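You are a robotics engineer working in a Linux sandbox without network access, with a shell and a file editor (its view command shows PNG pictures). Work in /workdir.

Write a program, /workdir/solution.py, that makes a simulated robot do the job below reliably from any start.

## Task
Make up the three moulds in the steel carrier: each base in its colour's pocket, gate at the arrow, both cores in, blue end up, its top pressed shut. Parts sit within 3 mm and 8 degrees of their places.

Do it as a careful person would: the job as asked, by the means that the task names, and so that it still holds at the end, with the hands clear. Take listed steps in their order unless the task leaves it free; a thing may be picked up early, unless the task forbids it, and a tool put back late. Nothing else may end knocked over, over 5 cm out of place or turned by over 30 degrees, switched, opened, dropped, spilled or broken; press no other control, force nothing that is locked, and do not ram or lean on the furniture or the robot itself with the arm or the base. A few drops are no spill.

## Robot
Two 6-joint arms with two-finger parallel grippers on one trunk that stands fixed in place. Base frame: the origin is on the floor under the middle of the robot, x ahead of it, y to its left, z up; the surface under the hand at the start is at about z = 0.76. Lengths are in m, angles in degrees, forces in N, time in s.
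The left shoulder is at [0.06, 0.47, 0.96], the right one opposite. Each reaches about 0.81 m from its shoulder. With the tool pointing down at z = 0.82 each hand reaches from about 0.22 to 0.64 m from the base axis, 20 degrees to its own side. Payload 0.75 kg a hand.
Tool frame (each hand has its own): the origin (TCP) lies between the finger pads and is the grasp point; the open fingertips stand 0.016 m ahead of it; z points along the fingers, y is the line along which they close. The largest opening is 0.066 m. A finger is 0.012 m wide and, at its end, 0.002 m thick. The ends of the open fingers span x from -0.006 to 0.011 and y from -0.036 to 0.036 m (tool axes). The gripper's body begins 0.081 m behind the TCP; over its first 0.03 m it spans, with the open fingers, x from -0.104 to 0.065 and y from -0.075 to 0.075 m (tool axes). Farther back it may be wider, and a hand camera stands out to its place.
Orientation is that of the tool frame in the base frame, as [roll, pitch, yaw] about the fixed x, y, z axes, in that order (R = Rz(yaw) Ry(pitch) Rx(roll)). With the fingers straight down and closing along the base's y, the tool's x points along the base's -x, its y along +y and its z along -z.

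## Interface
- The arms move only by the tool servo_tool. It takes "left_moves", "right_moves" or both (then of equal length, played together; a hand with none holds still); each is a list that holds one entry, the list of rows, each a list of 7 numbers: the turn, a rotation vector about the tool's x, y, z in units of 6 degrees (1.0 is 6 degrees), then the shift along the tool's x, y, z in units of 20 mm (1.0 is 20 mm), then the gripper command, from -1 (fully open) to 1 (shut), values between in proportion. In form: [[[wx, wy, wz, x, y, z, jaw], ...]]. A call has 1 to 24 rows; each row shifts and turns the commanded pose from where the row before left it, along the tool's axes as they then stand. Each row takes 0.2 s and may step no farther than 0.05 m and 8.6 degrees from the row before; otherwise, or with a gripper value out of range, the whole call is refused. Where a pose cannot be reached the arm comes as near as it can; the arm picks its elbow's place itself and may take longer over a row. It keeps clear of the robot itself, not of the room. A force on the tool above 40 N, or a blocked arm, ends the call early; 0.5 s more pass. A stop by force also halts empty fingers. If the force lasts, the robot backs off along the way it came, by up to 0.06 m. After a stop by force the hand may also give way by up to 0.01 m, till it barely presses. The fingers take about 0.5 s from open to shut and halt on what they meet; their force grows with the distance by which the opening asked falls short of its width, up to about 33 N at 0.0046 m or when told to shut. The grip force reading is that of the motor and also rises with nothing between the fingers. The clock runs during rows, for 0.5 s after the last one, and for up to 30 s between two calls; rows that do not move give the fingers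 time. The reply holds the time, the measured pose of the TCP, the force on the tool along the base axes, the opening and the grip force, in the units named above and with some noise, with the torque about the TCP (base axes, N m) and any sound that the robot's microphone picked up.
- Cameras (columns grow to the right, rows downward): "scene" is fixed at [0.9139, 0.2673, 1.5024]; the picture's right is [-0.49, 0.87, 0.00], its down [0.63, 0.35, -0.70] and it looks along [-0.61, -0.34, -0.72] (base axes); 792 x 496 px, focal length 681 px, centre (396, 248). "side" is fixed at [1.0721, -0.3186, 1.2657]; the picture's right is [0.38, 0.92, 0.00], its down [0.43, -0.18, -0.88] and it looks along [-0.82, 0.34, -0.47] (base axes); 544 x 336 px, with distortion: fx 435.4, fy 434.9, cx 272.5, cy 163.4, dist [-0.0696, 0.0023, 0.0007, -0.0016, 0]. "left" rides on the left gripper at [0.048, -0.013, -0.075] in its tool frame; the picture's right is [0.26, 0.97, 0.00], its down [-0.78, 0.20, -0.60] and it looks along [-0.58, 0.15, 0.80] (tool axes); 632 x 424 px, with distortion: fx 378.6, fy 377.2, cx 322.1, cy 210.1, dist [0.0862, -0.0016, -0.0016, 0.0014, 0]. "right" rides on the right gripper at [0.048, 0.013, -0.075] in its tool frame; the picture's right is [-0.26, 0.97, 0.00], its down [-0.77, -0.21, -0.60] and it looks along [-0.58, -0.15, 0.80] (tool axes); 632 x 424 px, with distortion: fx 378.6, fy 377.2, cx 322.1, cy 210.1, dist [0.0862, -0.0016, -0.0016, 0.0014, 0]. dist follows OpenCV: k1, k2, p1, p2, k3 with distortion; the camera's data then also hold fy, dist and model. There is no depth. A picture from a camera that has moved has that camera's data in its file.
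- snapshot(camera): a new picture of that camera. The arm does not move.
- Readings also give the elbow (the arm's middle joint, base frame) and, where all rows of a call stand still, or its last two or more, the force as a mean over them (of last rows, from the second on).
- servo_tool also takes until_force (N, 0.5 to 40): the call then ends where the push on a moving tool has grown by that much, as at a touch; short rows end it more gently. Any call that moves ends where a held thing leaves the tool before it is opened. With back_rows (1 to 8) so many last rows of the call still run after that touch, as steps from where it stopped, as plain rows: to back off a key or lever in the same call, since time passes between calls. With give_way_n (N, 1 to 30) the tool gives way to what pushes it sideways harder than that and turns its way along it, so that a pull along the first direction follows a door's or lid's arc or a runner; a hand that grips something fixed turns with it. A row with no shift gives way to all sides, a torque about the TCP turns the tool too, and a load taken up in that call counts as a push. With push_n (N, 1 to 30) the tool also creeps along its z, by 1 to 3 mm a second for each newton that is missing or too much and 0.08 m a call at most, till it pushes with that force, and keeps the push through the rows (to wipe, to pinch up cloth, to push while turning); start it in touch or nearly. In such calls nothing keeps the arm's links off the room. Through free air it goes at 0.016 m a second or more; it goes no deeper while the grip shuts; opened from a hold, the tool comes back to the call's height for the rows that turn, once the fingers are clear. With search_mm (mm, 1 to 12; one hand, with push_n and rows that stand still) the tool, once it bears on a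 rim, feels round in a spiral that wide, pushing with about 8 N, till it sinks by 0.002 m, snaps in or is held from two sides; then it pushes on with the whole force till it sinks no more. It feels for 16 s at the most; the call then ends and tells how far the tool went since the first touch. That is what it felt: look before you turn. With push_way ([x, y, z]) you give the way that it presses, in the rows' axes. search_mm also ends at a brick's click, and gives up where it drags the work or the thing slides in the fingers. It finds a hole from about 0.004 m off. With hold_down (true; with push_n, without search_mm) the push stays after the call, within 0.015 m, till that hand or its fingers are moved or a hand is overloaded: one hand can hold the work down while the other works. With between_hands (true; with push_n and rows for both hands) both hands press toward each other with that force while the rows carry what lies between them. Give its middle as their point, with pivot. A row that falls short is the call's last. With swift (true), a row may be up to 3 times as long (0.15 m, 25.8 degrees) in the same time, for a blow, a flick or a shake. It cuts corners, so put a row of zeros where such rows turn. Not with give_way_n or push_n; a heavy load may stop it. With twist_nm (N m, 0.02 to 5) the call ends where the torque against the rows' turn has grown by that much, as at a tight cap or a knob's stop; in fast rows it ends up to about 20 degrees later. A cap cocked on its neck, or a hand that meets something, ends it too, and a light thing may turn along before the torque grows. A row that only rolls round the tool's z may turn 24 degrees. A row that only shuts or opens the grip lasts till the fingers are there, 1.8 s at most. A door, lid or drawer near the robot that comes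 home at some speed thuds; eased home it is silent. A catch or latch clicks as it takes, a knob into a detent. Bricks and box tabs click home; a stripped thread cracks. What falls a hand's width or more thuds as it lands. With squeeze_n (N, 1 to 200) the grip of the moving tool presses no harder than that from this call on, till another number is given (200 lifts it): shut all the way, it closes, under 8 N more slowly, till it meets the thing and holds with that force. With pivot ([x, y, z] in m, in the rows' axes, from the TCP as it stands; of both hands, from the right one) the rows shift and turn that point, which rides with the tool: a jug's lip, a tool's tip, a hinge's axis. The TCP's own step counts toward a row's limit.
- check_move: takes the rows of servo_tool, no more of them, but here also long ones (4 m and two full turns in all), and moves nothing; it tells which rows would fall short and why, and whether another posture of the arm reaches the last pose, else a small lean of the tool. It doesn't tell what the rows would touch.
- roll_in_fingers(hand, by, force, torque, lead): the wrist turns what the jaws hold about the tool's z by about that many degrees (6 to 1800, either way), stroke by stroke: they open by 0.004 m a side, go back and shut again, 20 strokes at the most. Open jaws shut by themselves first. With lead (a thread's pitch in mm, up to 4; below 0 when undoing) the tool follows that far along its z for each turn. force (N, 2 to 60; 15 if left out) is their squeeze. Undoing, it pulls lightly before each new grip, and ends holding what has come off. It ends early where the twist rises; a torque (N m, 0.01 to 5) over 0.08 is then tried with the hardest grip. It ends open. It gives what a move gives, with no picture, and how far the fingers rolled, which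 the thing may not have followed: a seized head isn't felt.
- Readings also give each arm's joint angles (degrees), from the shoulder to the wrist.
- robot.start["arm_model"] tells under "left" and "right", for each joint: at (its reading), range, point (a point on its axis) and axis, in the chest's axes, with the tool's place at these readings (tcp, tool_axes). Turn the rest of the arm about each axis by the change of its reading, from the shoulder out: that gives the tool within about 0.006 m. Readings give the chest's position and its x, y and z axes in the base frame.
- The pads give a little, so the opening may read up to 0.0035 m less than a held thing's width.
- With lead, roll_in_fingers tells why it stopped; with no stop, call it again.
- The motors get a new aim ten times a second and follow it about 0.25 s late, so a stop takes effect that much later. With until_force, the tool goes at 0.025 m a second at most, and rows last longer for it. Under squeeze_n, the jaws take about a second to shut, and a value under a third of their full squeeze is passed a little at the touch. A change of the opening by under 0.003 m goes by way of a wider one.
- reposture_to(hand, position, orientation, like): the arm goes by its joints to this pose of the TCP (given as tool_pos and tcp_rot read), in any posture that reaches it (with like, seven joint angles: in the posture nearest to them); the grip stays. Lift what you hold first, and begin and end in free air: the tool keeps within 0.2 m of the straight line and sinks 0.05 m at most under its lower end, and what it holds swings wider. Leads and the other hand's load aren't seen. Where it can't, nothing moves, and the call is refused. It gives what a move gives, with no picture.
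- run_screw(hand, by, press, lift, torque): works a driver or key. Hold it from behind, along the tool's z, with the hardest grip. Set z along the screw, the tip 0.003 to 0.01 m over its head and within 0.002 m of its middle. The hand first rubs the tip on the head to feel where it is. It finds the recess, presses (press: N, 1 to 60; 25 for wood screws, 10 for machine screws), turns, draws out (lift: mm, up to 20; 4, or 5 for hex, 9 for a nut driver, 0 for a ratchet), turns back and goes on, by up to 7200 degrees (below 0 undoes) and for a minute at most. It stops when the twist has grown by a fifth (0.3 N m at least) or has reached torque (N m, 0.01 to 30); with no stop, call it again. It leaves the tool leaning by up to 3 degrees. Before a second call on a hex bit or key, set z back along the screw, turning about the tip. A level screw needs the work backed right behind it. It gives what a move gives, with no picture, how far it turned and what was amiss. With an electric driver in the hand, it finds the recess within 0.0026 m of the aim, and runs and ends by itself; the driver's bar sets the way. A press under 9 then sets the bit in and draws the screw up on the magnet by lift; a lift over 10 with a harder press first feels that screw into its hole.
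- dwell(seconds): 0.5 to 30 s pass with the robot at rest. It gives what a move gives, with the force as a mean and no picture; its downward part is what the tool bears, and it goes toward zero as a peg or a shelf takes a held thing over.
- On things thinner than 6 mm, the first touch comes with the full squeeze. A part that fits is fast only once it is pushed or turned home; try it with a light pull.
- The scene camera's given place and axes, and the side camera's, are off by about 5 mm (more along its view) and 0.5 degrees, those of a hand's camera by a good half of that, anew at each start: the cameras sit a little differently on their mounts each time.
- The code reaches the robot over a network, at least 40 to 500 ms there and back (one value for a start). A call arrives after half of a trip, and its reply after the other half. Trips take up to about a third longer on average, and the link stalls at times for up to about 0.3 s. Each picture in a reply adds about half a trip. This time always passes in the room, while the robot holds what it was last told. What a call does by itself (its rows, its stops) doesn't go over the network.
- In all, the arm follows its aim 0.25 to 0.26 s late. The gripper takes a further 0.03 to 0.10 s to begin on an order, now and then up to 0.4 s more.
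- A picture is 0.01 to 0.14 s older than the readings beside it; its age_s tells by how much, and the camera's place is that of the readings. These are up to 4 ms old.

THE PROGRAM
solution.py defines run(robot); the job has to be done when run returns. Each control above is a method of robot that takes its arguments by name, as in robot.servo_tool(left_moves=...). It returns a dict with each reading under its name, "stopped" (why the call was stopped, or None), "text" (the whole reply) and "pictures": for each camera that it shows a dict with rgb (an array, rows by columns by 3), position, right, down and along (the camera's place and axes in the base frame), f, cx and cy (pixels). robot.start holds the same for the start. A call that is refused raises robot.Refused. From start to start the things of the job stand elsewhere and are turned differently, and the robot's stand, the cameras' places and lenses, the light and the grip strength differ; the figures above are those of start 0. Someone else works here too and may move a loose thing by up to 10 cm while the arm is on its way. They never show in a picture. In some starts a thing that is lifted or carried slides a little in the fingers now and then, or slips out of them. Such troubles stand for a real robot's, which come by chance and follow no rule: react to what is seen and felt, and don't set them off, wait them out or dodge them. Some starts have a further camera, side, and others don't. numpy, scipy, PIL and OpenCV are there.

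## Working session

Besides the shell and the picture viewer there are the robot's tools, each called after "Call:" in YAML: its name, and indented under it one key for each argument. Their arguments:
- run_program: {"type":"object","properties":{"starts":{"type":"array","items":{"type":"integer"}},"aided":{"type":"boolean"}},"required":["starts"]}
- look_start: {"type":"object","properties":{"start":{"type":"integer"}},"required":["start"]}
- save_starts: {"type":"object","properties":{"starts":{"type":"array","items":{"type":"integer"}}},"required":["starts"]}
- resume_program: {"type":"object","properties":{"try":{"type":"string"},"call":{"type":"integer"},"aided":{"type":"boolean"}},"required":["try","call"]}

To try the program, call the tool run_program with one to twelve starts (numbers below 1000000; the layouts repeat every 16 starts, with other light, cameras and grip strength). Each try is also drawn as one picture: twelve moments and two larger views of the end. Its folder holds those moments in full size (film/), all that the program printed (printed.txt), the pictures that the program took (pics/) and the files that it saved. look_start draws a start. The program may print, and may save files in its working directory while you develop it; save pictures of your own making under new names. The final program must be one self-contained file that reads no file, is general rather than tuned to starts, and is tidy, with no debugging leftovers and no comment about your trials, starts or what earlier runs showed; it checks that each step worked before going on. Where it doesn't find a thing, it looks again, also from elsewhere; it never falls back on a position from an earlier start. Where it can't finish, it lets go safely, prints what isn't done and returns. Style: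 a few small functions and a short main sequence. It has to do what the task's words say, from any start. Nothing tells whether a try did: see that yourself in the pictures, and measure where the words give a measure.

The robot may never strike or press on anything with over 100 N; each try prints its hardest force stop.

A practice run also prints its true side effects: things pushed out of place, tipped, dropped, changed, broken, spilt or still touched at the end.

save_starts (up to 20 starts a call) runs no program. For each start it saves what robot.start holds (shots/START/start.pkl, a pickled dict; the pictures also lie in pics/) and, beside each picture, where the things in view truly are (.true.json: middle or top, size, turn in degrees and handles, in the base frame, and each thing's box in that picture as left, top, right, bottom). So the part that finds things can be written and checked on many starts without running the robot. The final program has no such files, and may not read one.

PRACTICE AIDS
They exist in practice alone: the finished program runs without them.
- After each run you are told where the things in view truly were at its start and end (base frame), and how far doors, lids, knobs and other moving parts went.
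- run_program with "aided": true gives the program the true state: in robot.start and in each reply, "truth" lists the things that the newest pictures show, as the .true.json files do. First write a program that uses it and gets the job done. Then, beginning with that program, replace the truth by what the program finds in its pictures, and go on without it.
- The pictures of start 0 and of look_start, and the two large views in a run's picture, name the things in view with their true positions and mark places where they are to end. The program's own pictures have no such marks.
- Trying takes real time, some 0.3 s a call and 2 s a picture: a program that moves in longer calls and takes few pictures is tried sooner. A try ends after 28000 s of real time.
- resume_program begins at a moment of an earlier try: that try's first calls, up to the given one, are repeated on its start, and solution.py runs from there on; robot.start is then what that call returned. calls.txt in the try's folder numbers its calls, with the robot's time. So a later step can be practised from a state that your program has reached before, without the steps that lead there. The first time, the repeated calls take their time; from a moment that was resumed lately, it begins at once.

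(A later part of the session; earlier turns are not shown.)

View /workdir/runs/021_start107/film.png

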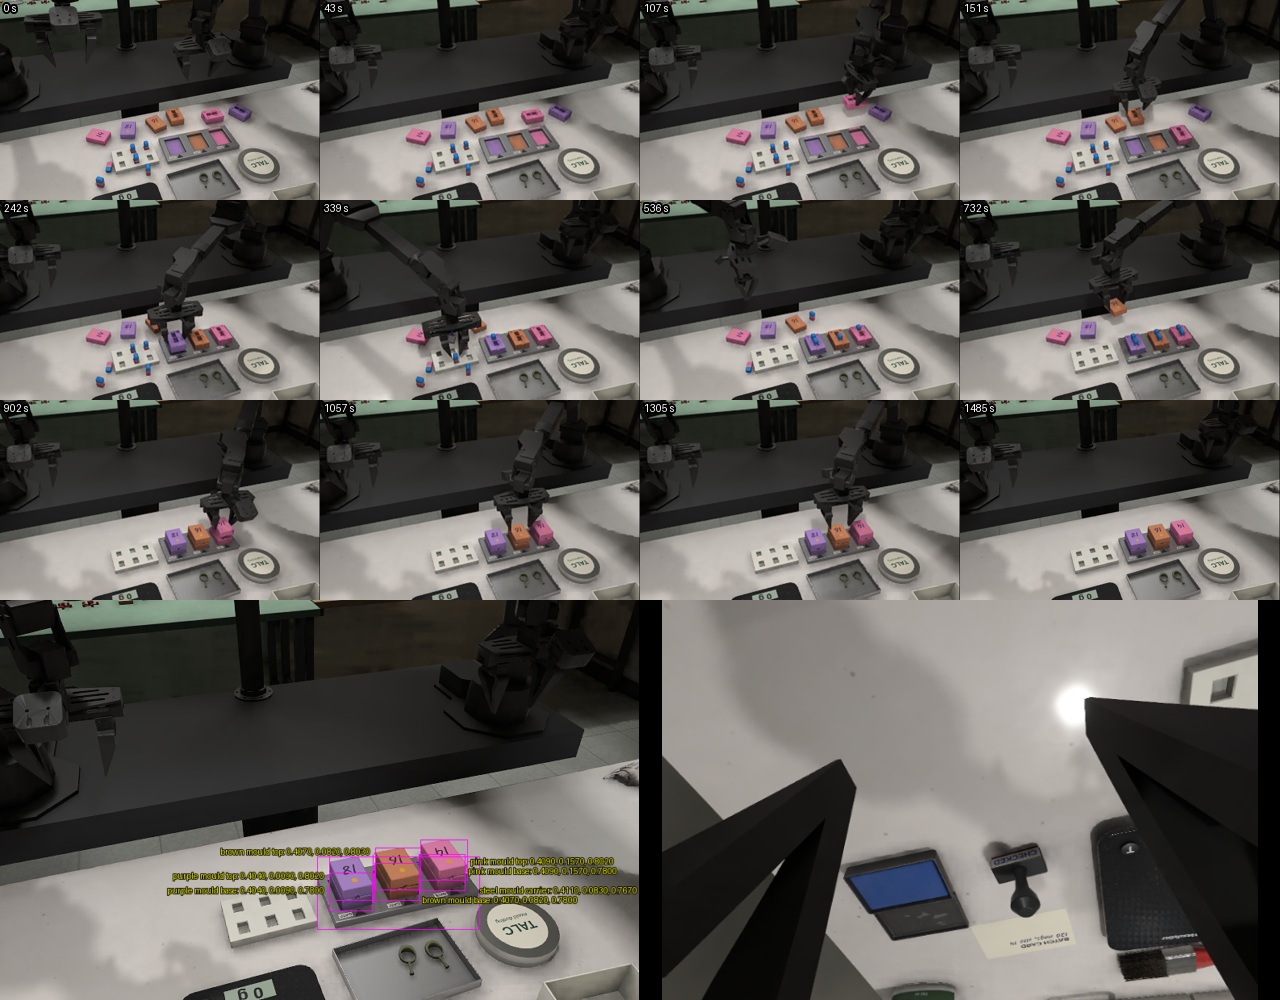

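```bash
cd /workdir; ls; wc -l src/*; ls runs | tail -20
```

```text
dev
pics
runs
shots
solution.py
src
start0
tt.py
v
   61 src/1_geometry.py
  141 src/2_things.py
  302 src/3_vision.py
  212 src/4_arm.py
  272 src/5_bench.py
  108 src/6_plan.py
  321 src/7_job.py
 1417 total
015_start68
015_start70
015_start72
015_start74
016_start29
017_start29
018_start29
019_start29
020_start96
020_start97
021_start100
021_start101
021_start102
021_start103
021_start104
021_start105
021_start106
021_start107
021_start98
021_start99
```

```bash
cd /workdir; cat src/7*
```

```text
# ---------------------------------------------------------------- the job

ENTRY = {"base": 8 * MM, "top": 14 * MM, "broad": 18 * MM, "narrow": 18 * MM}    # depth of each seat
PRESS_SPOT = {"base": shift(15 * MM, -6 * MM, 26 * MM), "top": shift(0, -3 * MM, 20 * MM)}
PRESS_FORCES = (8, 16, 24, 28, 28)
SHUT = 0.6 * MM                                         # the widest gap under a top that is shut
ROUNDS = 50                                             # steps of work at the most; the job takes about 20
SEARCH_PLACES = [*product((0.3, 0.42, 0.54), np.arange(-0.36, 0.37, 0.12)), (0.32, 0.46), (0.32, -0.46)]
CHANCE = np.random.default_rng(0)


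def travel(bench, arm, T):
    """Brings the tool above the pose T, passing over everything with what it holds."""
    for other in bench.arms:
        if other is not arm:
            other.park()
    z = bench.travel_height()
    return (arm.rise(z) and (arm.aim_known or arm.swing(shift(z=15 * MM) @ arm.tool))
            and arm.go(shift(z=max(z - arm.lowest(T), 0)) @ T, 30 * MM))


def look_at(bench, x, y, height):
    """Shows a place on the table to the hand that reaches it best, each time from another side."""
    views = [(abs(lean) + 20 * CHANCE.random() + 100 * norm(T[:3, 3] - arm.shoulder), arm, T)
             for arm, heading, lean in product(bench.arms, range(-180, 180, 30), range(-30, 31, 15))
             if arm.room(T := arm.viewpoint(x, y, height, heading, lean)) > 0 and not intrusion(T)]
    if views:
        _, arm, T = min(views, key=lambda view: view[0])
        arm.jaw = WIDE_OPEN
        if apart(arm.tool, T)[0] > 0.15:
            arm.park()
        travel(bench, arm, T)
        return bench.look(arm)


def search(bench, looks):
    """Looks for the things that are not on the map: at each hint of them, then all over the table."""
    def been_there(x, y):
        return sum(np.hypot(x - a, y - b) < 25 * MM for a, b in bench.visited)

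    for _ in range(looks):
        paints = bench.missing()
        if not paints:
            bench.hints, bench.visited = [], []
            return
        places = [(been_there(x, y), x, y, 0.13) for paint, x, y in bench.hints if paint in paints]
        places += [(2 * been_there(x, y) + 1.5, x, y, 0.21) for x, y in SEARCH_PLACES]
        _, x, y, height = min(places, key=lambda place: place[0] + np.hypot(place[1] - 0.42, place[2]))
        bench.visited.append((x, y))
        if (shot := look_at(bench, x, y, height)) and been_there(x, y) > 1:
            for new in discover(shot, bench.things, bench.missing(), ASKEW, floors=FLOORS):
                bench.add(new)


def review(bench):
    """Takes a fresh look at each loose thing, and at the table between the arms."""
    for thing in bench.things[:]:
        if thing.kind != "carrier" and not thing.holder and (shot := look_at(bench, *thing.middle[:2], 0.13)):
            bench.identify(shot, thing)
    for y in -0.1, 0, 0.1:
        look_at(bench, 0.34, y, 0.19)


def pick(bench, move):
    """Looks closely at the thing and, if it is as planned, grips it. Tells whether it is held."""
    arm, planned = move.arm, levelled(move.thing)
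    arm.jaw = WIDE_OPEN
    travel(bench, arm, shift(z=55 * MM) @ planned @ move.grip @ shift(move.thing.size[1] / 2))
    thing = bench.identify(bench.look(arm), move.thing)
    if thing is None:
        bench.failed.append(planned @ move.grip)
        return False
    if thing.kind != move.thing.kind or np.any(np.greater(apart(thing.T, planned), (10 * MM, 12 * DEG))):
        return False
    arm.jaw = min(move.width + PLAY, WIDE_OPEN)
    depth = thing.corners()[:, 2].max() - (levelled(thing) @ move.grip @ PAD)[2, 3] + 6 * MM
    arm.go(shift(z=depth + 6 * MM) @ levelled(thing) @ move.grip)
    bench.look(arm)
    target = levelled(thing) @ move.grip
    if thing in bench.things and thing.score > 0.55:
        arm.settle(shift(z=depth + 3 * MM) @ target, 2 * MM)
        if arm.lower(target, free=True) < 3 * MM:
            arm.settle(target, 1.2 * MM, 4)
            arm.open_to(0)
            if -5 * MM < arm.opening - move.width < 2 * MM:
                arm.held, arm.in_hand, thing.seen_from = thing, inv(arm.tool) @ levelled(thing), Thing.seen_from
                return True
            arm.open_to(move.width + PLAY)
    bench.failed.append(target)
    arm.go(shift(z=30 * MM) @ arm.tool)
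    return False


class Carry:
    """A held thing on its way to its goal, which moves with the holder's place on the map."""

    def __init__(self, bench, move):
        self.bench, self.arm, self.thing, self.width = bench, move.arm, move.arm.held, move.width
        self.origin, self.holder, self.relative = levelled(self.thing), move.holder, move.goal

    @property
    def goal(self):
        return self.holder.T @ self.relative if self.holder else self.relative

    @property
    def miss(self):
        """The turn and shift, in the base's axes, by which the thing is off its goal."""
        now, goal = self.arm.tool @ self.arm.in_hand, self.goal
        return np.r_[log(now @ inv(goal))[:3], (now - goal)[:3, 3]]

    @property
    def held(self):
        return self.arm.opening > self.width - 6 * MM

    def target(self, above):
        return shift(z=above) @ self.goal @ inv(self.arm.in_hand)

    def look(self):
        """Renews all poses by a picture; tells whether the thing is still held and can reach its goal."""
        if self.held:
            self.bench.look(self.arm)
        return (self.held and self.thing.score > 0.4 and self.holder in (None, *self.bench.things)
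                and self.arm.room(self.target(0)) > -3 * DEG)

    def arrive(self):
        """Brings the thing high over its goal. A base or a top hides its seat, so it stops beside it for a look."""
        if self.holder and self.thing.kind not in CORES and POCKETS[self.thing.colour]:
            beside = (self.holder.holder or self.holder).T[:3, 0] * POCKETS[self.thing.colour]
            stops = [shift(*side * beside) @ self.target(30 * MM) for side in (-1, 1)]
            for stop in [stop for stop in stops if self.arm.room(stop) > 0][:1]:
                travel(self.bench, self.arm, stop)
                self.look()
        if self.held:
            travel(self.bench, self.arm, self.target(30 * MM))
        return self.look()

    def line_up(self, above, aside):
        """Brings the thing over its goal, and that much aside, until a picture shows it there."""
        for _ in range(4):
            self.arm.go(shift(*aside) @ self.target(above))
            self.arm.settle(shift(*aside) @ self.target(above), 0.6 * MM, 4)
            if not self.look():
                return False
            if norm(self.miss[3:5] - aside) < 0.8 * MM and norm(self.miss[:3]) < 1.2 * DEG:
                break
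        return True

    def insert(self):
        """Tries, at points on a small spiral, until the thing has sunk into its seat; tells whether it has."""
        entry = ENTRY[self.thing.kind]
        for attempt in range(12):
            aside = 0.45 * MM * np.sqrt(attempt) * np.array([np.cos(2.4 * attempt), np.sin(2.4 * attempt)])
            if not ((attempt % 3 or self.arrive()) and self.line_up(entry + 4 * MM, aside)):
                break
            for _ in range(3):
                self.arm.lower(shift(*aside) @ self.target(-3 * MM))
                self.bench.look(self.arm, in_seat=True)
                if not self.held or not 2 * MM < self.miss[5] < entry - 2 * MM:
                    break
                aside = np.zeros(2)
            if self.held and self.miss[5] < 0.42 * entry:
                return True
        self.bench.failed.append(self.target(0))
        return False

    def set_down(self):
        """Stands the thing on its goal if that is a clear spot, else on another one or back where it was."""
        def clear(T):
            below = cells(replace(self.thing, T=T).corners())
            return self.arm.room(T @ inv(self.arm.in_hand)) > -DEG and not heights[below].any() and bench.bare[below].all()

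        bench = self.bench
        for attempts_left in range(3, -1, -1):
            heights = bench.heights(self.thing, 2 * MM)
            if not self.held:
                return
            if self.holder or not clear(self.goal):
                face = max(FACES, key=lambda face: face[2, :3] @ self.goal[2, :3])
                spots = (resting(self.thing.kind, x, y, yaw * DEG, face) for (x, y, _), yaw
                         in product(bare_spots(bench, self.thing, heights), range(0, 360, 30)))
                self.holder, self.relative = None, next(filter(clear, spots), self.origin)
            self.arrive()
            heights = bench.heights(self.thing, 2 * MM)
            if self.held and (clear(self.goal) or self.relative is self.origin or not attempts_left):
                self.arm.go(self.target(10 * MM))
                self.look()
                if self.arm.lower(self.target(-3 * MM)) < 9 * MM:
                    return
                cv2.fillConvexPoly(bench.plain, grid_outline(replace(self.thing, T=self.goal).corners()), -1)

    def release(self):
        """Opens the fingers and backs off to where the camera shows the thing."""
        arm = self.arm
        self.thing.T = self.goal if self.thing.holder else arm.tool @ arm.in_hand
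        arm.held = None
        arm.open_to(self.width + PLAY)
        arm.go(shift(z=30 * MM) @ arm.tool, 10 * MM)
        arm.jaw = WIDE_OPEN
        arm.go(shift(z=15 * MM) @ arm.tool @ shift(self.thing.size[1] / 2))


def place(bench, move):
    """Carries the held thing to its goal, lets it go there and checks how it sits."""
    carry = Carry(bench, move)
    arm, thing = carry.arm, carry.thing
    arm.go(shift(z=30 * MM) @ arm.tool, 10 * MM)
    if carry.look() and move.holder and carry.insert():
        thing.holder = move.holder
    else:
        carry.set_down()
    dropped = not carry.held
    carry.release()
    thing.score = 0.0
    if not dropped:
        bench.look(arm)
    if thing.score < 0.55 or (thing.holder and not sits_in(thing, thing.holder)):
        bench.forget(thing)


def stance(bench, spot):
    """The arm and the tool's pose, in the frame of a spot on a mould, for pressing there with the fingertips."""
    options = [(abs(pitch) + 30 * np.exp(-room / (6 * DEG)) + 500 * intrusion(spot @ T), arm, T)
               for arm, heading, pitch in product(bench.arms, range(0, 360, 30), range(-30, 31, 5))
               for T in [turn("z", heading * DEG) @ DOWN @ turn("y", pitch * DEG) @ inv(TIP)]
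               for room in [arm.room(shift(z=np.array([0, 0.04])) @ spot @ T).min()]]
    return min(options, key=lambda option: option[0])[1:]


def press(bench, thing):
    """Presses a seated base or top with the shut fingertips, and notes whether it is home.

    Both halves of a mould are pressed in the same stance, so that their heights as felt give the gap.
    """
    def spot():
        return seat_of(thing.kind, thing.holder, thing.colour) @ PRESS_SPOT[thing.kind]

    if thing.kind == "base" or thing.colour not in bench.stances:
        bench.stances[thing.colour] = stance(bench, spot())
    arm, touch = bench.stances[thing.colour]
    arm.jaw = WIDE_OPEN
    travel(bench, arm, shift(z=40 * MM) @ spot() @ touch)
    bench.look(arm)
    if thing in bench.things and thing.score > 0.55:
        target = spot() @ touch
        arm.open_to(0)
        arm.settle(shift(z=6 * MM) @ target, 1.5 * MM)
        arm.go(target, 4 * MM, free=False)
        if all(arm.push(target, force) for force in PRESS_FORCES) and arm.force[2] > max(PRESS_FORCES) / 2:
            face = (arm.tool @ TIP)[2, 3] - thing.size[2] * (thing.kind == "top")
            if thing.kind == "base" or thing.colour not in bench.faces:
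                bench.faces[thing.colour] = face
            thing.home = face - bench.faces[thing.colour] < SHUT and arm.tool[2, 3] - target[2, 3] < 4 * MM
        arm.go(shift(z=40 * MM) @ target, 10 * MM)
        arm.open_to(WIDE_OPEN)
        bench.look(arm)


def shut(bench, top):
    """Presses a top shut; tells whether it is. One that has jammed is lifted a little and lowered anew."""
    press(bench, top)
    if top not in bench.things:
        return False
    if top.score < 0.55 or not sits_in(top, top.holder):
        bench.forget(top)
    elif not top.home and (move := plan(bench, top, [top.holder])) and move.holder and pick(bench, move):
        carry = Carry(bench, move)
        carry.arm.go(shift(z=5 * MM) @ carry.arm.tool, 4 * MM, free=False)
        carry.arm.lower(carry.target(-3 * MM))
        carry.release()
        bench.look(carry.arm)
    return top.home and top in bench.things


def next_move(bench):
    """The cheapest move of those next in turn: bases, cores, tops. A thing that lies on others goes first."""
    for kinds in ["base"], CORES, ["top"]:
        moves = [plan(bench, thing, bench.holders_for(thing)) for thing in bench.things
                 if thing.kind in kinds and not thing.holder and bench.holders_for(thing)]
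        if any(moves):
            return min(filter(None, moves), key=lambda move: (not bench.heights(move.thing, 0)[cells(move.thing.middle)], move.cost))


def unfinished(bench):
    """What is still to be done, in words."""
    left = []
    for colour in POCKETS:
        base = next((base for base in bench.find("base", colour) if base.holder), None)
        left += [f"{colour} base not in its pocket"] * (base is None)
        left += [f"no {kind} core in the {colour} base" for kind in CORES if not (base and bench.find(kind, holder=base))]
        left += [f"{colour} top not pressed shut"] * (not any(top.home for top in bench.find("top", colour)))
    return left


def work(bench):
    """Does one step of the job; tells whether there was one that could be done."""
    search(bench, 8)
    for base in bench.find("base"):
        if base.holder and not base.home and bench.group(base) == [base]:
            press(bench, base)
    if move := next_move(bench):
        if pick(bench, move):
            place(bench, move)
    elif not any([shut(bench, top) for top in bench.find("top") if top.holder and not top.home]):
        review(bench)
        return False
    return True


def run(robot):
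    arms = [Arm(robot, "left"), Arm(robot, "right")]
    bench = Bench(arms)
    for arm, picture in survey(arms):
        bench.update(arm.shot(picture, WIDE_OPEN))
    idle = 0
    for _ in range(ROUNDS):
        idle = 0 if work(bench) else idle + 1
        if idle > 5 or not unfinished(bench):
            break
    for arm in arms:
        arm.park()
    print("Not done: " + "; ".join(unfinished(bench)) if unfinished(bench) else "All three moulds are made up.")
```

```bash
cd /workdir; cat src/1* src/2* src/4*
```

```text
"""Make up the three moulds in the steel carrier: bases, then cores, then tops, pressed shut.

The parts are found by fitting their shapes to the edges in the hand cameras' pictures. A first
survey also calibrates the arms. Each round of the main loop then plans one pick and place from
what was last seen, by way of a bare spot on the table where one grip cannot do it all.
Lengths are in metres and angles in radians; poses are 4 x 4 matrices in the base frame.
"""
from dataclasses import dataclass, replace
from functools import cache
from itertools import product

import cv2
import numpy as np
from numpy.linalg import inv, norm
from scipy.optimize import least_squares
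from scipy.spatial.transform import Rotation

MM, DEG = 0.001, np.pi / 180
TABLE = 0.76


# ---------------------------------------------------------------- poses

def pose(R, p=(0, 0, 0)):
    T = np.zeros(np.broadcast_shapes(np.shape(R)[:-2], np.shape(p)[:-1]) + (4, 4))
    T[..., :3, :3], T[..., :3, 3], T[..., 3, 3] = R, p, 1
    return T


def shift(x=0.0, y=0.0, z=0.0):
    return pose(np.eye(3), np.stack(np.broadcast_arrays(x, y, z), -1))


def turn(axis, angle):
    return pose(Rotation.from_rotvec(np.multiply.outer(angle, np.eye(3)["xyz".index(axis)])).as_matrix())


def exp(step):
    """The pose of a step: a rotation vector followed by a shift."""
    return pose(cv2.Rodrigues(np.array(step[:3], float))[0], step[3:])


def log(T):
    return np.concatenate([Rotation.from_matrix(T[..., :3, :3]).as_rotvec(), T[..., :3, 3]], -1)


def apply(T, points):
    return np.asarray(points) @ np.swapaxes(T[..., :3, :3], -1, -2) + T[..., :3, 3][..., None, :]


def apart(A, B):
    """The distance and the angle between two poses."""
    step = log(inv(A) @ B)
    return norm(step[3:]), norm(step[:3])


def spread(tilt, yaw, across, height):
    """How far a pose may be off, from degrees and millimetres."""
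    return np.array([tilt * DEG, tilt * DEG, yaw * DEG, across * MM, across * MM, height * MM])


# ---------------------------------------------------------------- the things and their shapes

POCKETS = {"pink": -74 * MM, "brown": 0.0, "purple": 74 * MM}
CORES = ("broad", "narrow")
SIZE = {"carrier": (226, 98, 14), "base": (45.8, 63.8, 26), "top": (45.8, 63.8, 20),
        "broad": (11.5, 18, 32), "narrow": (11.5, 14.7, 32)}
COUNT = dict.fromkeys(SIZE, 1) | dict.fromkeys(CORES, 3)       # of a kind and colour
SEAT_ON_BASE = {"broad": shift(0, 6 * MM, 8 * MM), "narrow": shift(0, -15 * MM, 8 * MM),
                "top": shift(0, 0, 26 * MM)}
STAND_FLOOR, STAND_TOP = 5 * MM, 14 * MM
FACES = [turn(axis, angle * DEG) for axis, angle in
         (("x", 0), ("x", 90), ("x", -90), ("y", 90), ("y", -90), ("x", 180))]


@dataclass(eq=False)
class Thing:
    """Its own frame has the origin in the middle of its underside and y toward the gate."""
    kind: str
    colour: str
    T: np.ndarray
    seen_from: float = TABLE - 0.05     # below this height it is hidden, as in the core stand
    holder: object = None               # the thing that it is seated in
    home: bool = False                  # whether a base or a top has been pressed home
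    score: float = 0.0
    weight: np.ndarray = None           # what the last picture told about its pose

    @property
    def size(self):
        return np.array(SIZE[self.kind]) * MM

    @property
    def middle(self):
        return self.T[:3, 3] + self.T[:3, 2] * self.size[2] / 2

    @property
    def upright(self):
        return self.T[2, 2] > 0.9

    def corners(self):
        return apply(self.T, np.array(list(product((-0.5, 0.5), (-0.5, 0.5), (0, 1)))) * self.size)


def resting(kind, x, y, yaw, face=FACES[0], floor=TABLE):
    """The pose of a thing that rests on one of its faces, with its middle above x, y."""
    size = np.array(SIZE[kind]) * MM
    height = abs(face[2, :3]) @ size / 2
    return shift(x, y, floor + height) @ turn("z", yaw) @ face @ shift(z=-size[2] / 2)


def seat_of(kind, holder, colour):
    """Where a thing belongs in the carrier or in a base."""
    return holder.T @ (shift(POCKETS[colour], -4 * MM, 6 * MM) if kind == "base" else SEAT_ON_BASE[kind])


def twins(kind, T):
    """The poses in which a thing looks the same."""
    return [T, T @ turn("z", np.pi)] if kind in CORES else [T]


def levelled(thing):
    """A thing's pose without the small tilt that is only an error of sight."""
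    axis = np.argmax(abs(thing.T[2, :3]))
    up = thing.T[:3, axis] * np.sign(thing.T[2, axis])
    if up[2] < np.cos(5 * DEG):
        return thing.T
    return shift(*thing.middle) @ exp([*np.cross(up, [0, 0, 1]), 0, 0, 0]) @ shift(*-thing.middle) @ thing.T


def settled(thing):
    """A thing's pose, levelled and drawn halfway to what it rests on, so that errors do not add up."""
    T = levelled(thing)
    if thing.holder:
        floors = [seat_of(thing.kind, thing.holder, thing.colour)[2, 3]]
    else:
        floors = [TABLE, TABLE + STAND_FLOOR * (thing.kind in CORES)]
    lift = min(replace(thing, T=T).corners()[:, 2].min() - floors, key=abs)
    return shift(z=-lift / 2) @ T if abs(lift) < 5 * MM else T


def sits_in(thing, holder):
    """Whether a thing is in its seat in the holder."""
    seats = twins(thing.kind, seat_of(thing.kind, holder, thing.colour))
    return any(np.all(np.less(apart(thing.T, seat), (4 * MM, 5 * DEG))) for seat in seats)


def plate(x, width, y0, y1, z):
    return np.array([[x + side * width / 2, y, z] for side in (-1, 1) for y in (y0, y1)])


def rounded(kind, levels, radius=2.2):
    """Points on a block with round corners; each level is a height and an inset, in mm."""
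    half, points = np.array(SIZE[kind][:2]) / 2, []
    for (z, inset), signs, angle in product(levels, product((-1, 1), repeat=2), np.arange(4) * 30 * DEG):
        bend = max(radius - inset, 0.3 * radius)
        points.append([*signs * (half - inset - bend + bend * np.array([np.cos(angle), np.sin(angle)])), z])
    return np.array(points)


@cache
def patches(kind, colour):
    """A thing's convex patches of one paint each, as points in its own frame."""
    if kind == "carrier":
        found = []
        for paint, x in POCKETS.items():
            x /= MM
            arrow = np.array([[x, 32.7, 14], [x + 9, 46, 14], [x - 9, 46, 14]])
            found += [(plate(x, 40, -46.6, -40.6, 14), paint), (plate(x, 39.8, -33.1, 24.8, 6), paint),
                      (arrow, "dark")]
    elif kind in CORES:
        found = [(rounded(kind, [(0, 1.8), (1.8, 0), (15, 0)]), "pink"),
                 (rounded(kind, [(19.1, 0), (28.9, 0), (32, 2)]), "blue")]
    else:
        edge = [(0, 2.15), (0.29, 1.08), (1.08, 0.29), (2.15, 0)]
        found = [(rounded(kind, edge + [(SIZE[kind][2] - z, inset) for z, inset in edge]), colour)]
        if kind == "base":
            found += [(plate(0, 12.8, -3.7, 15.5, 25.6), "dark"), (plate(0, 12.8, -23, -7.1, 25.6), "dark")]
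        else:
            around = np.arange(12) * 30 * DEG
            found.append((np.c_[4.2 * np.cos(around), 16.9 + 4.2 * np.sin(around), np.full(12, 20)], "yellow"))
    return [(points * MM, paint) for points, paint in found]


@cache
def solids(kind):
    """The boxes of a thing that block the view, as lowest and highest corners."""
    if kind == "carrier":
        boxes = [[(x0, -49, 0), (x1, 49, 14)] for x0, x1 in ((-113, -97.6), (-50.4, -23.6), (23.6, 50.4), (97.6, 113))]
        boxes += [[(-113, -49, 0), (113, -36.6, 14)], [(-113, 28.6, 0), (113, 49, 14)]]
    else:
        x, y, z = SIZE[kind]
        boxes = [[(-x / 2, -y / 2, 0), (x / 2, y / 2, 30 if kind in CORES else z)]]
    return np.array(boxes) * MM


def finger(opening, side):
    """The corners of a finger's wedge, in the tool frame."""
    wedge = np.array([[-1.8, 0, 16.4], [8.1, 0, 16.5], [8.1, 1.7, 16.5],
                      [19.4, 26.6, -40], [-22.1, 5.6, -40], [15.1, 5, -40]]) * MM
    return (wedge + [0, opening / 2, 0]) * [1, side, 1]


# ---------------------------------------------------------------- the arms

DOWN = turn("y", np.pi)                                 # fingers down, camera looking ahead
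FLANGE = turn("y", -np.pi / 2) @ DOWN
ROW_UNITS = np.array([6 * DEG] * 3 + [20 * MM] * 3)
JOINT_LOW = np.array([-120, -100, 16, -75, 18, -168]) * DEG
JOINT_HIGH = np.array([120, -10.5, 150, 75, 121, 168]) * DEG
STIFFNESS = np.array([43, 265, 227, 10, 37, 10])        # of the joints' motors, in N m per radian
# Likely size of an arm's errors: joint offsets, bending under load, camera mount, shoulder's place.
ERROR_SIZES = np.r_[np.array([1.5, 1.5, 1.5, 3, 3, 3, 0.7, 1.2, 0.7]) * DEG, spread(0.4, 0.4, 2.5, 3), [2 * MM] * 3]
WIDE_OPEN = 66 * MM
PAD = shift(3 * MM, 0, 13 * MM)                         # where the fingertips grip, in the tool frame
TIP = shift(3 * MM, 0, 16.5 * MM)
BODY = np.array([[x, y, z] for x0, x1, half, z in ((-104, -35, 28, -81), (-35, 35, 75, -81), (35, 65, 36, -70))
                 for x in np.linspace(x0, x1, 4) for y in np.linspace(-half, half, 7)]) * MM
TRUNK = 0.2                                             # the wrists keep this far from the robot's axis
OVERHANG = (0.45, 0.33)                                 # beyond this corner hangs the wax injector's control box


def intrusion(tools):
    """How far the gripper's body reaches in toward the control box at these tool poses."""
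    return np.maximum((apply(tools, BODY)[..., :2] - OVERHANG).min(-1).max(-1), 0)


class Arm:
    """One arm. Its joints are heading, shoulder, elbow, forearm roll, wrist pitch and wrist roll."""

    def __init__(self, robot, side):
        model = robot.start["arm_model"][side]
        joints = np.array(model["point"])
        self.robot, self.side, self.sign = robot, side, 1 if side == "left" else -1
        self.shoulder = joints[1] + robot.start["chest position"]
        self.links = norm([joints[3] - joints[1], joints[5] - joints[3], model["tcp"] - joints[5]], axis=1)
        self.take(robot.start)
        self.given_mount = self.mount = inv(self.forward(self.q)) @ camera_of(robot.start["pictures"][side])
        self.white = table_colour(robot.start["pictures"][side]["rgb"])
        self.errors, self.mount_score = np.zeros(len(ERROR_SIZES)), 0.6
        self.aim, self.aim_known, self.jaw = self.q, False, WIDE_OPEN
        self.extra_lead = np.zeros((2, 6))
        self.held, self.in_hand = None, None
        self.rest = shift(0.28, 0.33 * self.sign, TABLE + 0.22) @ DOWN

    def take(self, reply):
        turned = Rotation.from_euler("xyz", reply[f"{self.side}_tcp_rot"], degrees=True).as_matrix()
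        self.q = self.inverse(pose(turned, reply[f"{self.side}_tool_pos"]))
        self.opening = reply[f"{self.side}_gripper_width"]
        self.force, self.reply = reply[f"{self.side}_wrist_force"], reply

    def forward(self, q):
        q, (upper, fore, hand) = np.moveaxis(q, -1, 0), self.links
        return (shift(*self.shoulder) @ turn("z", q[0]) @ turn("y", q[1]) @ shift(upper) @ turn("y", q[2]) @ shift(fore)
                @ turn("x", q[3]) @ turn("y", q[4]) @ turn("x", q[5]) @ shift(hand) @ FLANGE)

    def inverse(self, T):
        upper, fore, hand = self.links
        x, y, z = np.moveaxis(T[..., :3, 3] - hand * T[..., :3, 2] - self.shoulder, -1, 0)
        elbow = np.arccos(np.clip((x * x + y * y + z * z - upper ** 2 - fore ** 2) / (2 * upper * fore), -1, 0.985))
        heading = np.arctan2(y, x)
        pitch = -np.arctan2(z, np.hypot(x, y)) - np.arctan2(fore * np.sin(elbow), upper + fore * np.cos(elbow))
        W = turn("y", -pitch - elbow) @ turn("z", -heading) @ T @ FLANGE.T
        return np.stack([heading, pitch, elbow, np.arctan2(W[..., 1, 0], -W[..., 2, 0]),
                         np.arccos(np.clip(W[..., 0, 0], -1, 1)), np.arctan2(W[..., 0, 1], W[..., 0, 2])], -1)

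    @staticmethod
    def misreading(q, errors):
        """By how much the joints truly stand beyond their readings q."""
        upper, fore, hand = np.cos([q[..., 1], q[..., 1] + q[..., 2], q[..., 1] + q[..., 2] + q[..., 4]])
        bending = np.stack([upper + fore - 1.6, fore - 0.8, hand], -1) * errors[6:9]
        return errors[:6] + bending @ np.eye(6)[[1, 2, 4]]

    def camera(self, q, errors=None):
        errors = self.errors if errors is None else errors
        return shift(*errors[15:]) @ self.forward(q + self.misreading(q, errors)) @ exp(errors[9:15]) @ self.given_mount

    @property
    def tool(self):
        """The true pose of the tool."""
        return self.camera(self.q) @ inv(self.mount)

    def joints(self, T):
        """The readings at which the tool truly has the pose T."""
        true = self.inverse(shift(*-self.errors[15:]) @ T @ self.mount @ inv(exp(self.errors[9:15]) @ self.given_mount))
        return true - self.misreading(true - self.misreading(true, self.errors), self.errors)

    def room(self, T):
        """How far the joints are from their limits at the pose T; below zero it is out of reach."""
        q, wrist = self.joints(T), T[..., :2, 3] - self.links[2] * T[..., :2, 2]
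        return np.minimum(np.minimum(q - JOINT_LOW, JOINT_HIGH - q).min(-1), 5 * (norm(wrist, axis=-1) - TRUNK))

    def lowest(self, T):
        """How low the gripper, or what it holds, hangs at the pose T."""
        points = [BODY, finger(self.jaw, -1), finger(self.jaw, 1)]
        if self.held:
            points.append(replace(self.held, T=self.in_hand).corners())
        return apply(T, np.concatenate(points))[..., 2].min(-1)

    def lead(self, q, way):
        """How far the command has to lie beyond q against weight and friction, for joints going that way."""
        lever = self.links[0] * np.cos(q[1]) + self.links[1] * np.cos(q[1] + q[2])
        sag = np.array([0, 2.9 * lever, 0.27, 0, 0.05, 0]) * DEG
        friction = np.array([0.17, 0.3 + 1.5 * lever, 0.3, 0.15, 0.28, 0.15]) * DEG
        return way * friction - sag + np.where(way > 0, *self.extra_lead) * abs(way)

    def send(self, aims):
        """Plays commanded joint angles as rows; tells whether they ran to their end."""
        path = [self.aim]
        for aim in aims:
            distance, angle = apart(self.forward(path[-1]), self.forward(aim))
            path += list(np.linspace(path[-1], aim, 2 + int(max(distance / 0.045, angle / (7.8 * DEG))))[1:])
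        poses = self.forward(np.array(path))
        rows = np.c_[log(inv(poses[:-1]) @ poses[1:]) / ROW_UNITS, np.full(len(path) - 1, 1 - 2 * self.jaw / WIDE_OPEN)]
        for first in range(0, len(rows), 24):
            try:
                self.take(self.robot.servo_tool(**{f"{self.side}_moves": [rows[first:first + 24].tolist()]}))
            except self.robot.Refused:
                self.aim = path[first]
                return False
            if self.reply["stopped"]:
                self.aim, self.aim_known = self.q + self.lead(self.q, 0), False
                return False
        self.aim = path[-1]
        return True

    def path(self, T, pace):
        """Joint readings on the way to T, easing out, and lifted where the tool would dip between the ends."""
        goal = self.joints(T)
        count = 2 + int(max(apart(self.tool, T)[0] / pace, abs(goal - self.q).max() / (6 * DEG)))
        share = np.sin(np.linspace(0, np.pi / 2, count + 1))
        tools = self.camera(self.q + np.outer(share, goal - self.q)) @ inv(self.mount)
        lowest = self.lowest(tools)
        return self.joints(shift(z=np.maximum(np.interp(share, (0, 1), lowest[[0, -1]]) - lowest - MM, 0)) @ tools)

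    def go(self, T, pace=20 * MM, free=True):
        """Moves the tool to T. In free air it learns the joints' friction as it goes."""
        path = self.path(T, pace)
        ways = np.sign(np.diff(path, axis=0)) * (np.ptp(path, axis=0) > 0.05 * DEG)
        if not self.send([np.where(way, q + self.lead(q, way), self.aim) for q, way in zip(path[1:], ways)]):
            return False
        if free and np.all(ways == ways[0]):
            self.extra_lead = np.clip(self.extra_lead + 0.4 * (path[-1] - self.q) * [ways[0] > 0, ways[0] < 0], -DEG, DEG)
        return True

    def settle(self, T, within=0.7 * MM, tries=5):
        """Goes to T and corrects until the tool reads that it is there."""
        for _ in range(tries):
            now = self.tool
            miss = now[:3, 3] - T[:3, 3]
            if norm(miss * [1, 1, 0.3]) < within and apart(now, T)[1] < 0.8 * DEG:
                break
            if not self.go(T):
                return False
        return True

    def lower(self, T, free=False):
        """Sinks to T in short steps, each a gentle push at most; returns how far above T it stays."""
        extra = 0
        while (above := self.tool[2, 3] - T[2, 3]) > 2 * MM and extra < 5 * MM:
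            self.go(shift(z=max(above - 6 * MM, 0) - extra) @ T, 5 * MM, free)
            stalled = self.tool[2, 3] - T[2, 3] > above - 1.5 * MM
            extra = stalled * (extra + (5 if self.force[2] > 5 else 2.5) * MM)
        return above

    def push(self, T, force):
        """Pushes straight down at the pose T: each joint is led by as much as it gives under that force."""
        q = self.joints(T)
        heights = (self.forward(q + 1e-4 * np.eye(7, 6)) @ TIP)[:, 2, 3]
        aim = q + self.lead(q, 0) - force * (heights[:6] - heights[6]) / 1e-4 / STIFFNESS
        return self.send(np.linspace(self.aim, aim, 4)[1:])

    def swing(self, T):
        """Goes to T through free air by the joints, which also makes the command known anew."""
        goal = self.joints(T)
        goal += self.lead(goal, 0)
        aim = self.forward(goal)
        try:
            self.take(self.robot.reposture_to(hand=self.side, position=aim[:3, 3].tolist(),
                                              orientation=Rotation.from_matrix(aim[:3, :3]).as_euler("xyz", True).tolist()))
        except self.robot.Refused:
            return self.go(T)
        self.aim, self.aim_known = goal, not self.reply["stopped"]
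        return self.aim_known

    def open_to(self, opening):
        self.jaw = min(opening, WIDE_OPEN)
        return self.send([self.aim])

    def picture(self):
        """A new picture from the hand's camera; the joint readings are renewed from its place."""
        picture = self.robot.snapshot(camera=self.side)["pictures"][self.side]
        self.q = self.inverse(camera_of(picture) @ inv(self.given_mount))
        return picture

    def shot(self, picture, opening):
        camera = self.camera(self.inverse(camera_of(picture) @ inv(self.given_mount)))
        return Shot(picture, self.white, camera, camera @ inv(self.mount), opening)

    def viewpoint(self, x, y, height, heading, lean=0):
        """A tool pose that shows the table at x, y; heading and lean are in degrees."""
        facing = turn("z", heading * DEG) @ turn("y", lean * DEG) @ DOWN
        return shift(x, y, TABLE) @ facing @ shift(0.3 * height - 0.015, z=-height)

    def rise(self, z):
        """Lifts the tool straight up until nothing of it hangs below the height z."""
        lift = z - self.lowest(self.tool)
        return lift < 8 * MM or self.go(shift(z=lift) @ self.tool)

    def park(self):
        if apart(self.tool, self.rest)[0] > 0.05:
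            self.rise(TABLE + 0.085)
            self.go(self.rest, 30 * MM)
```

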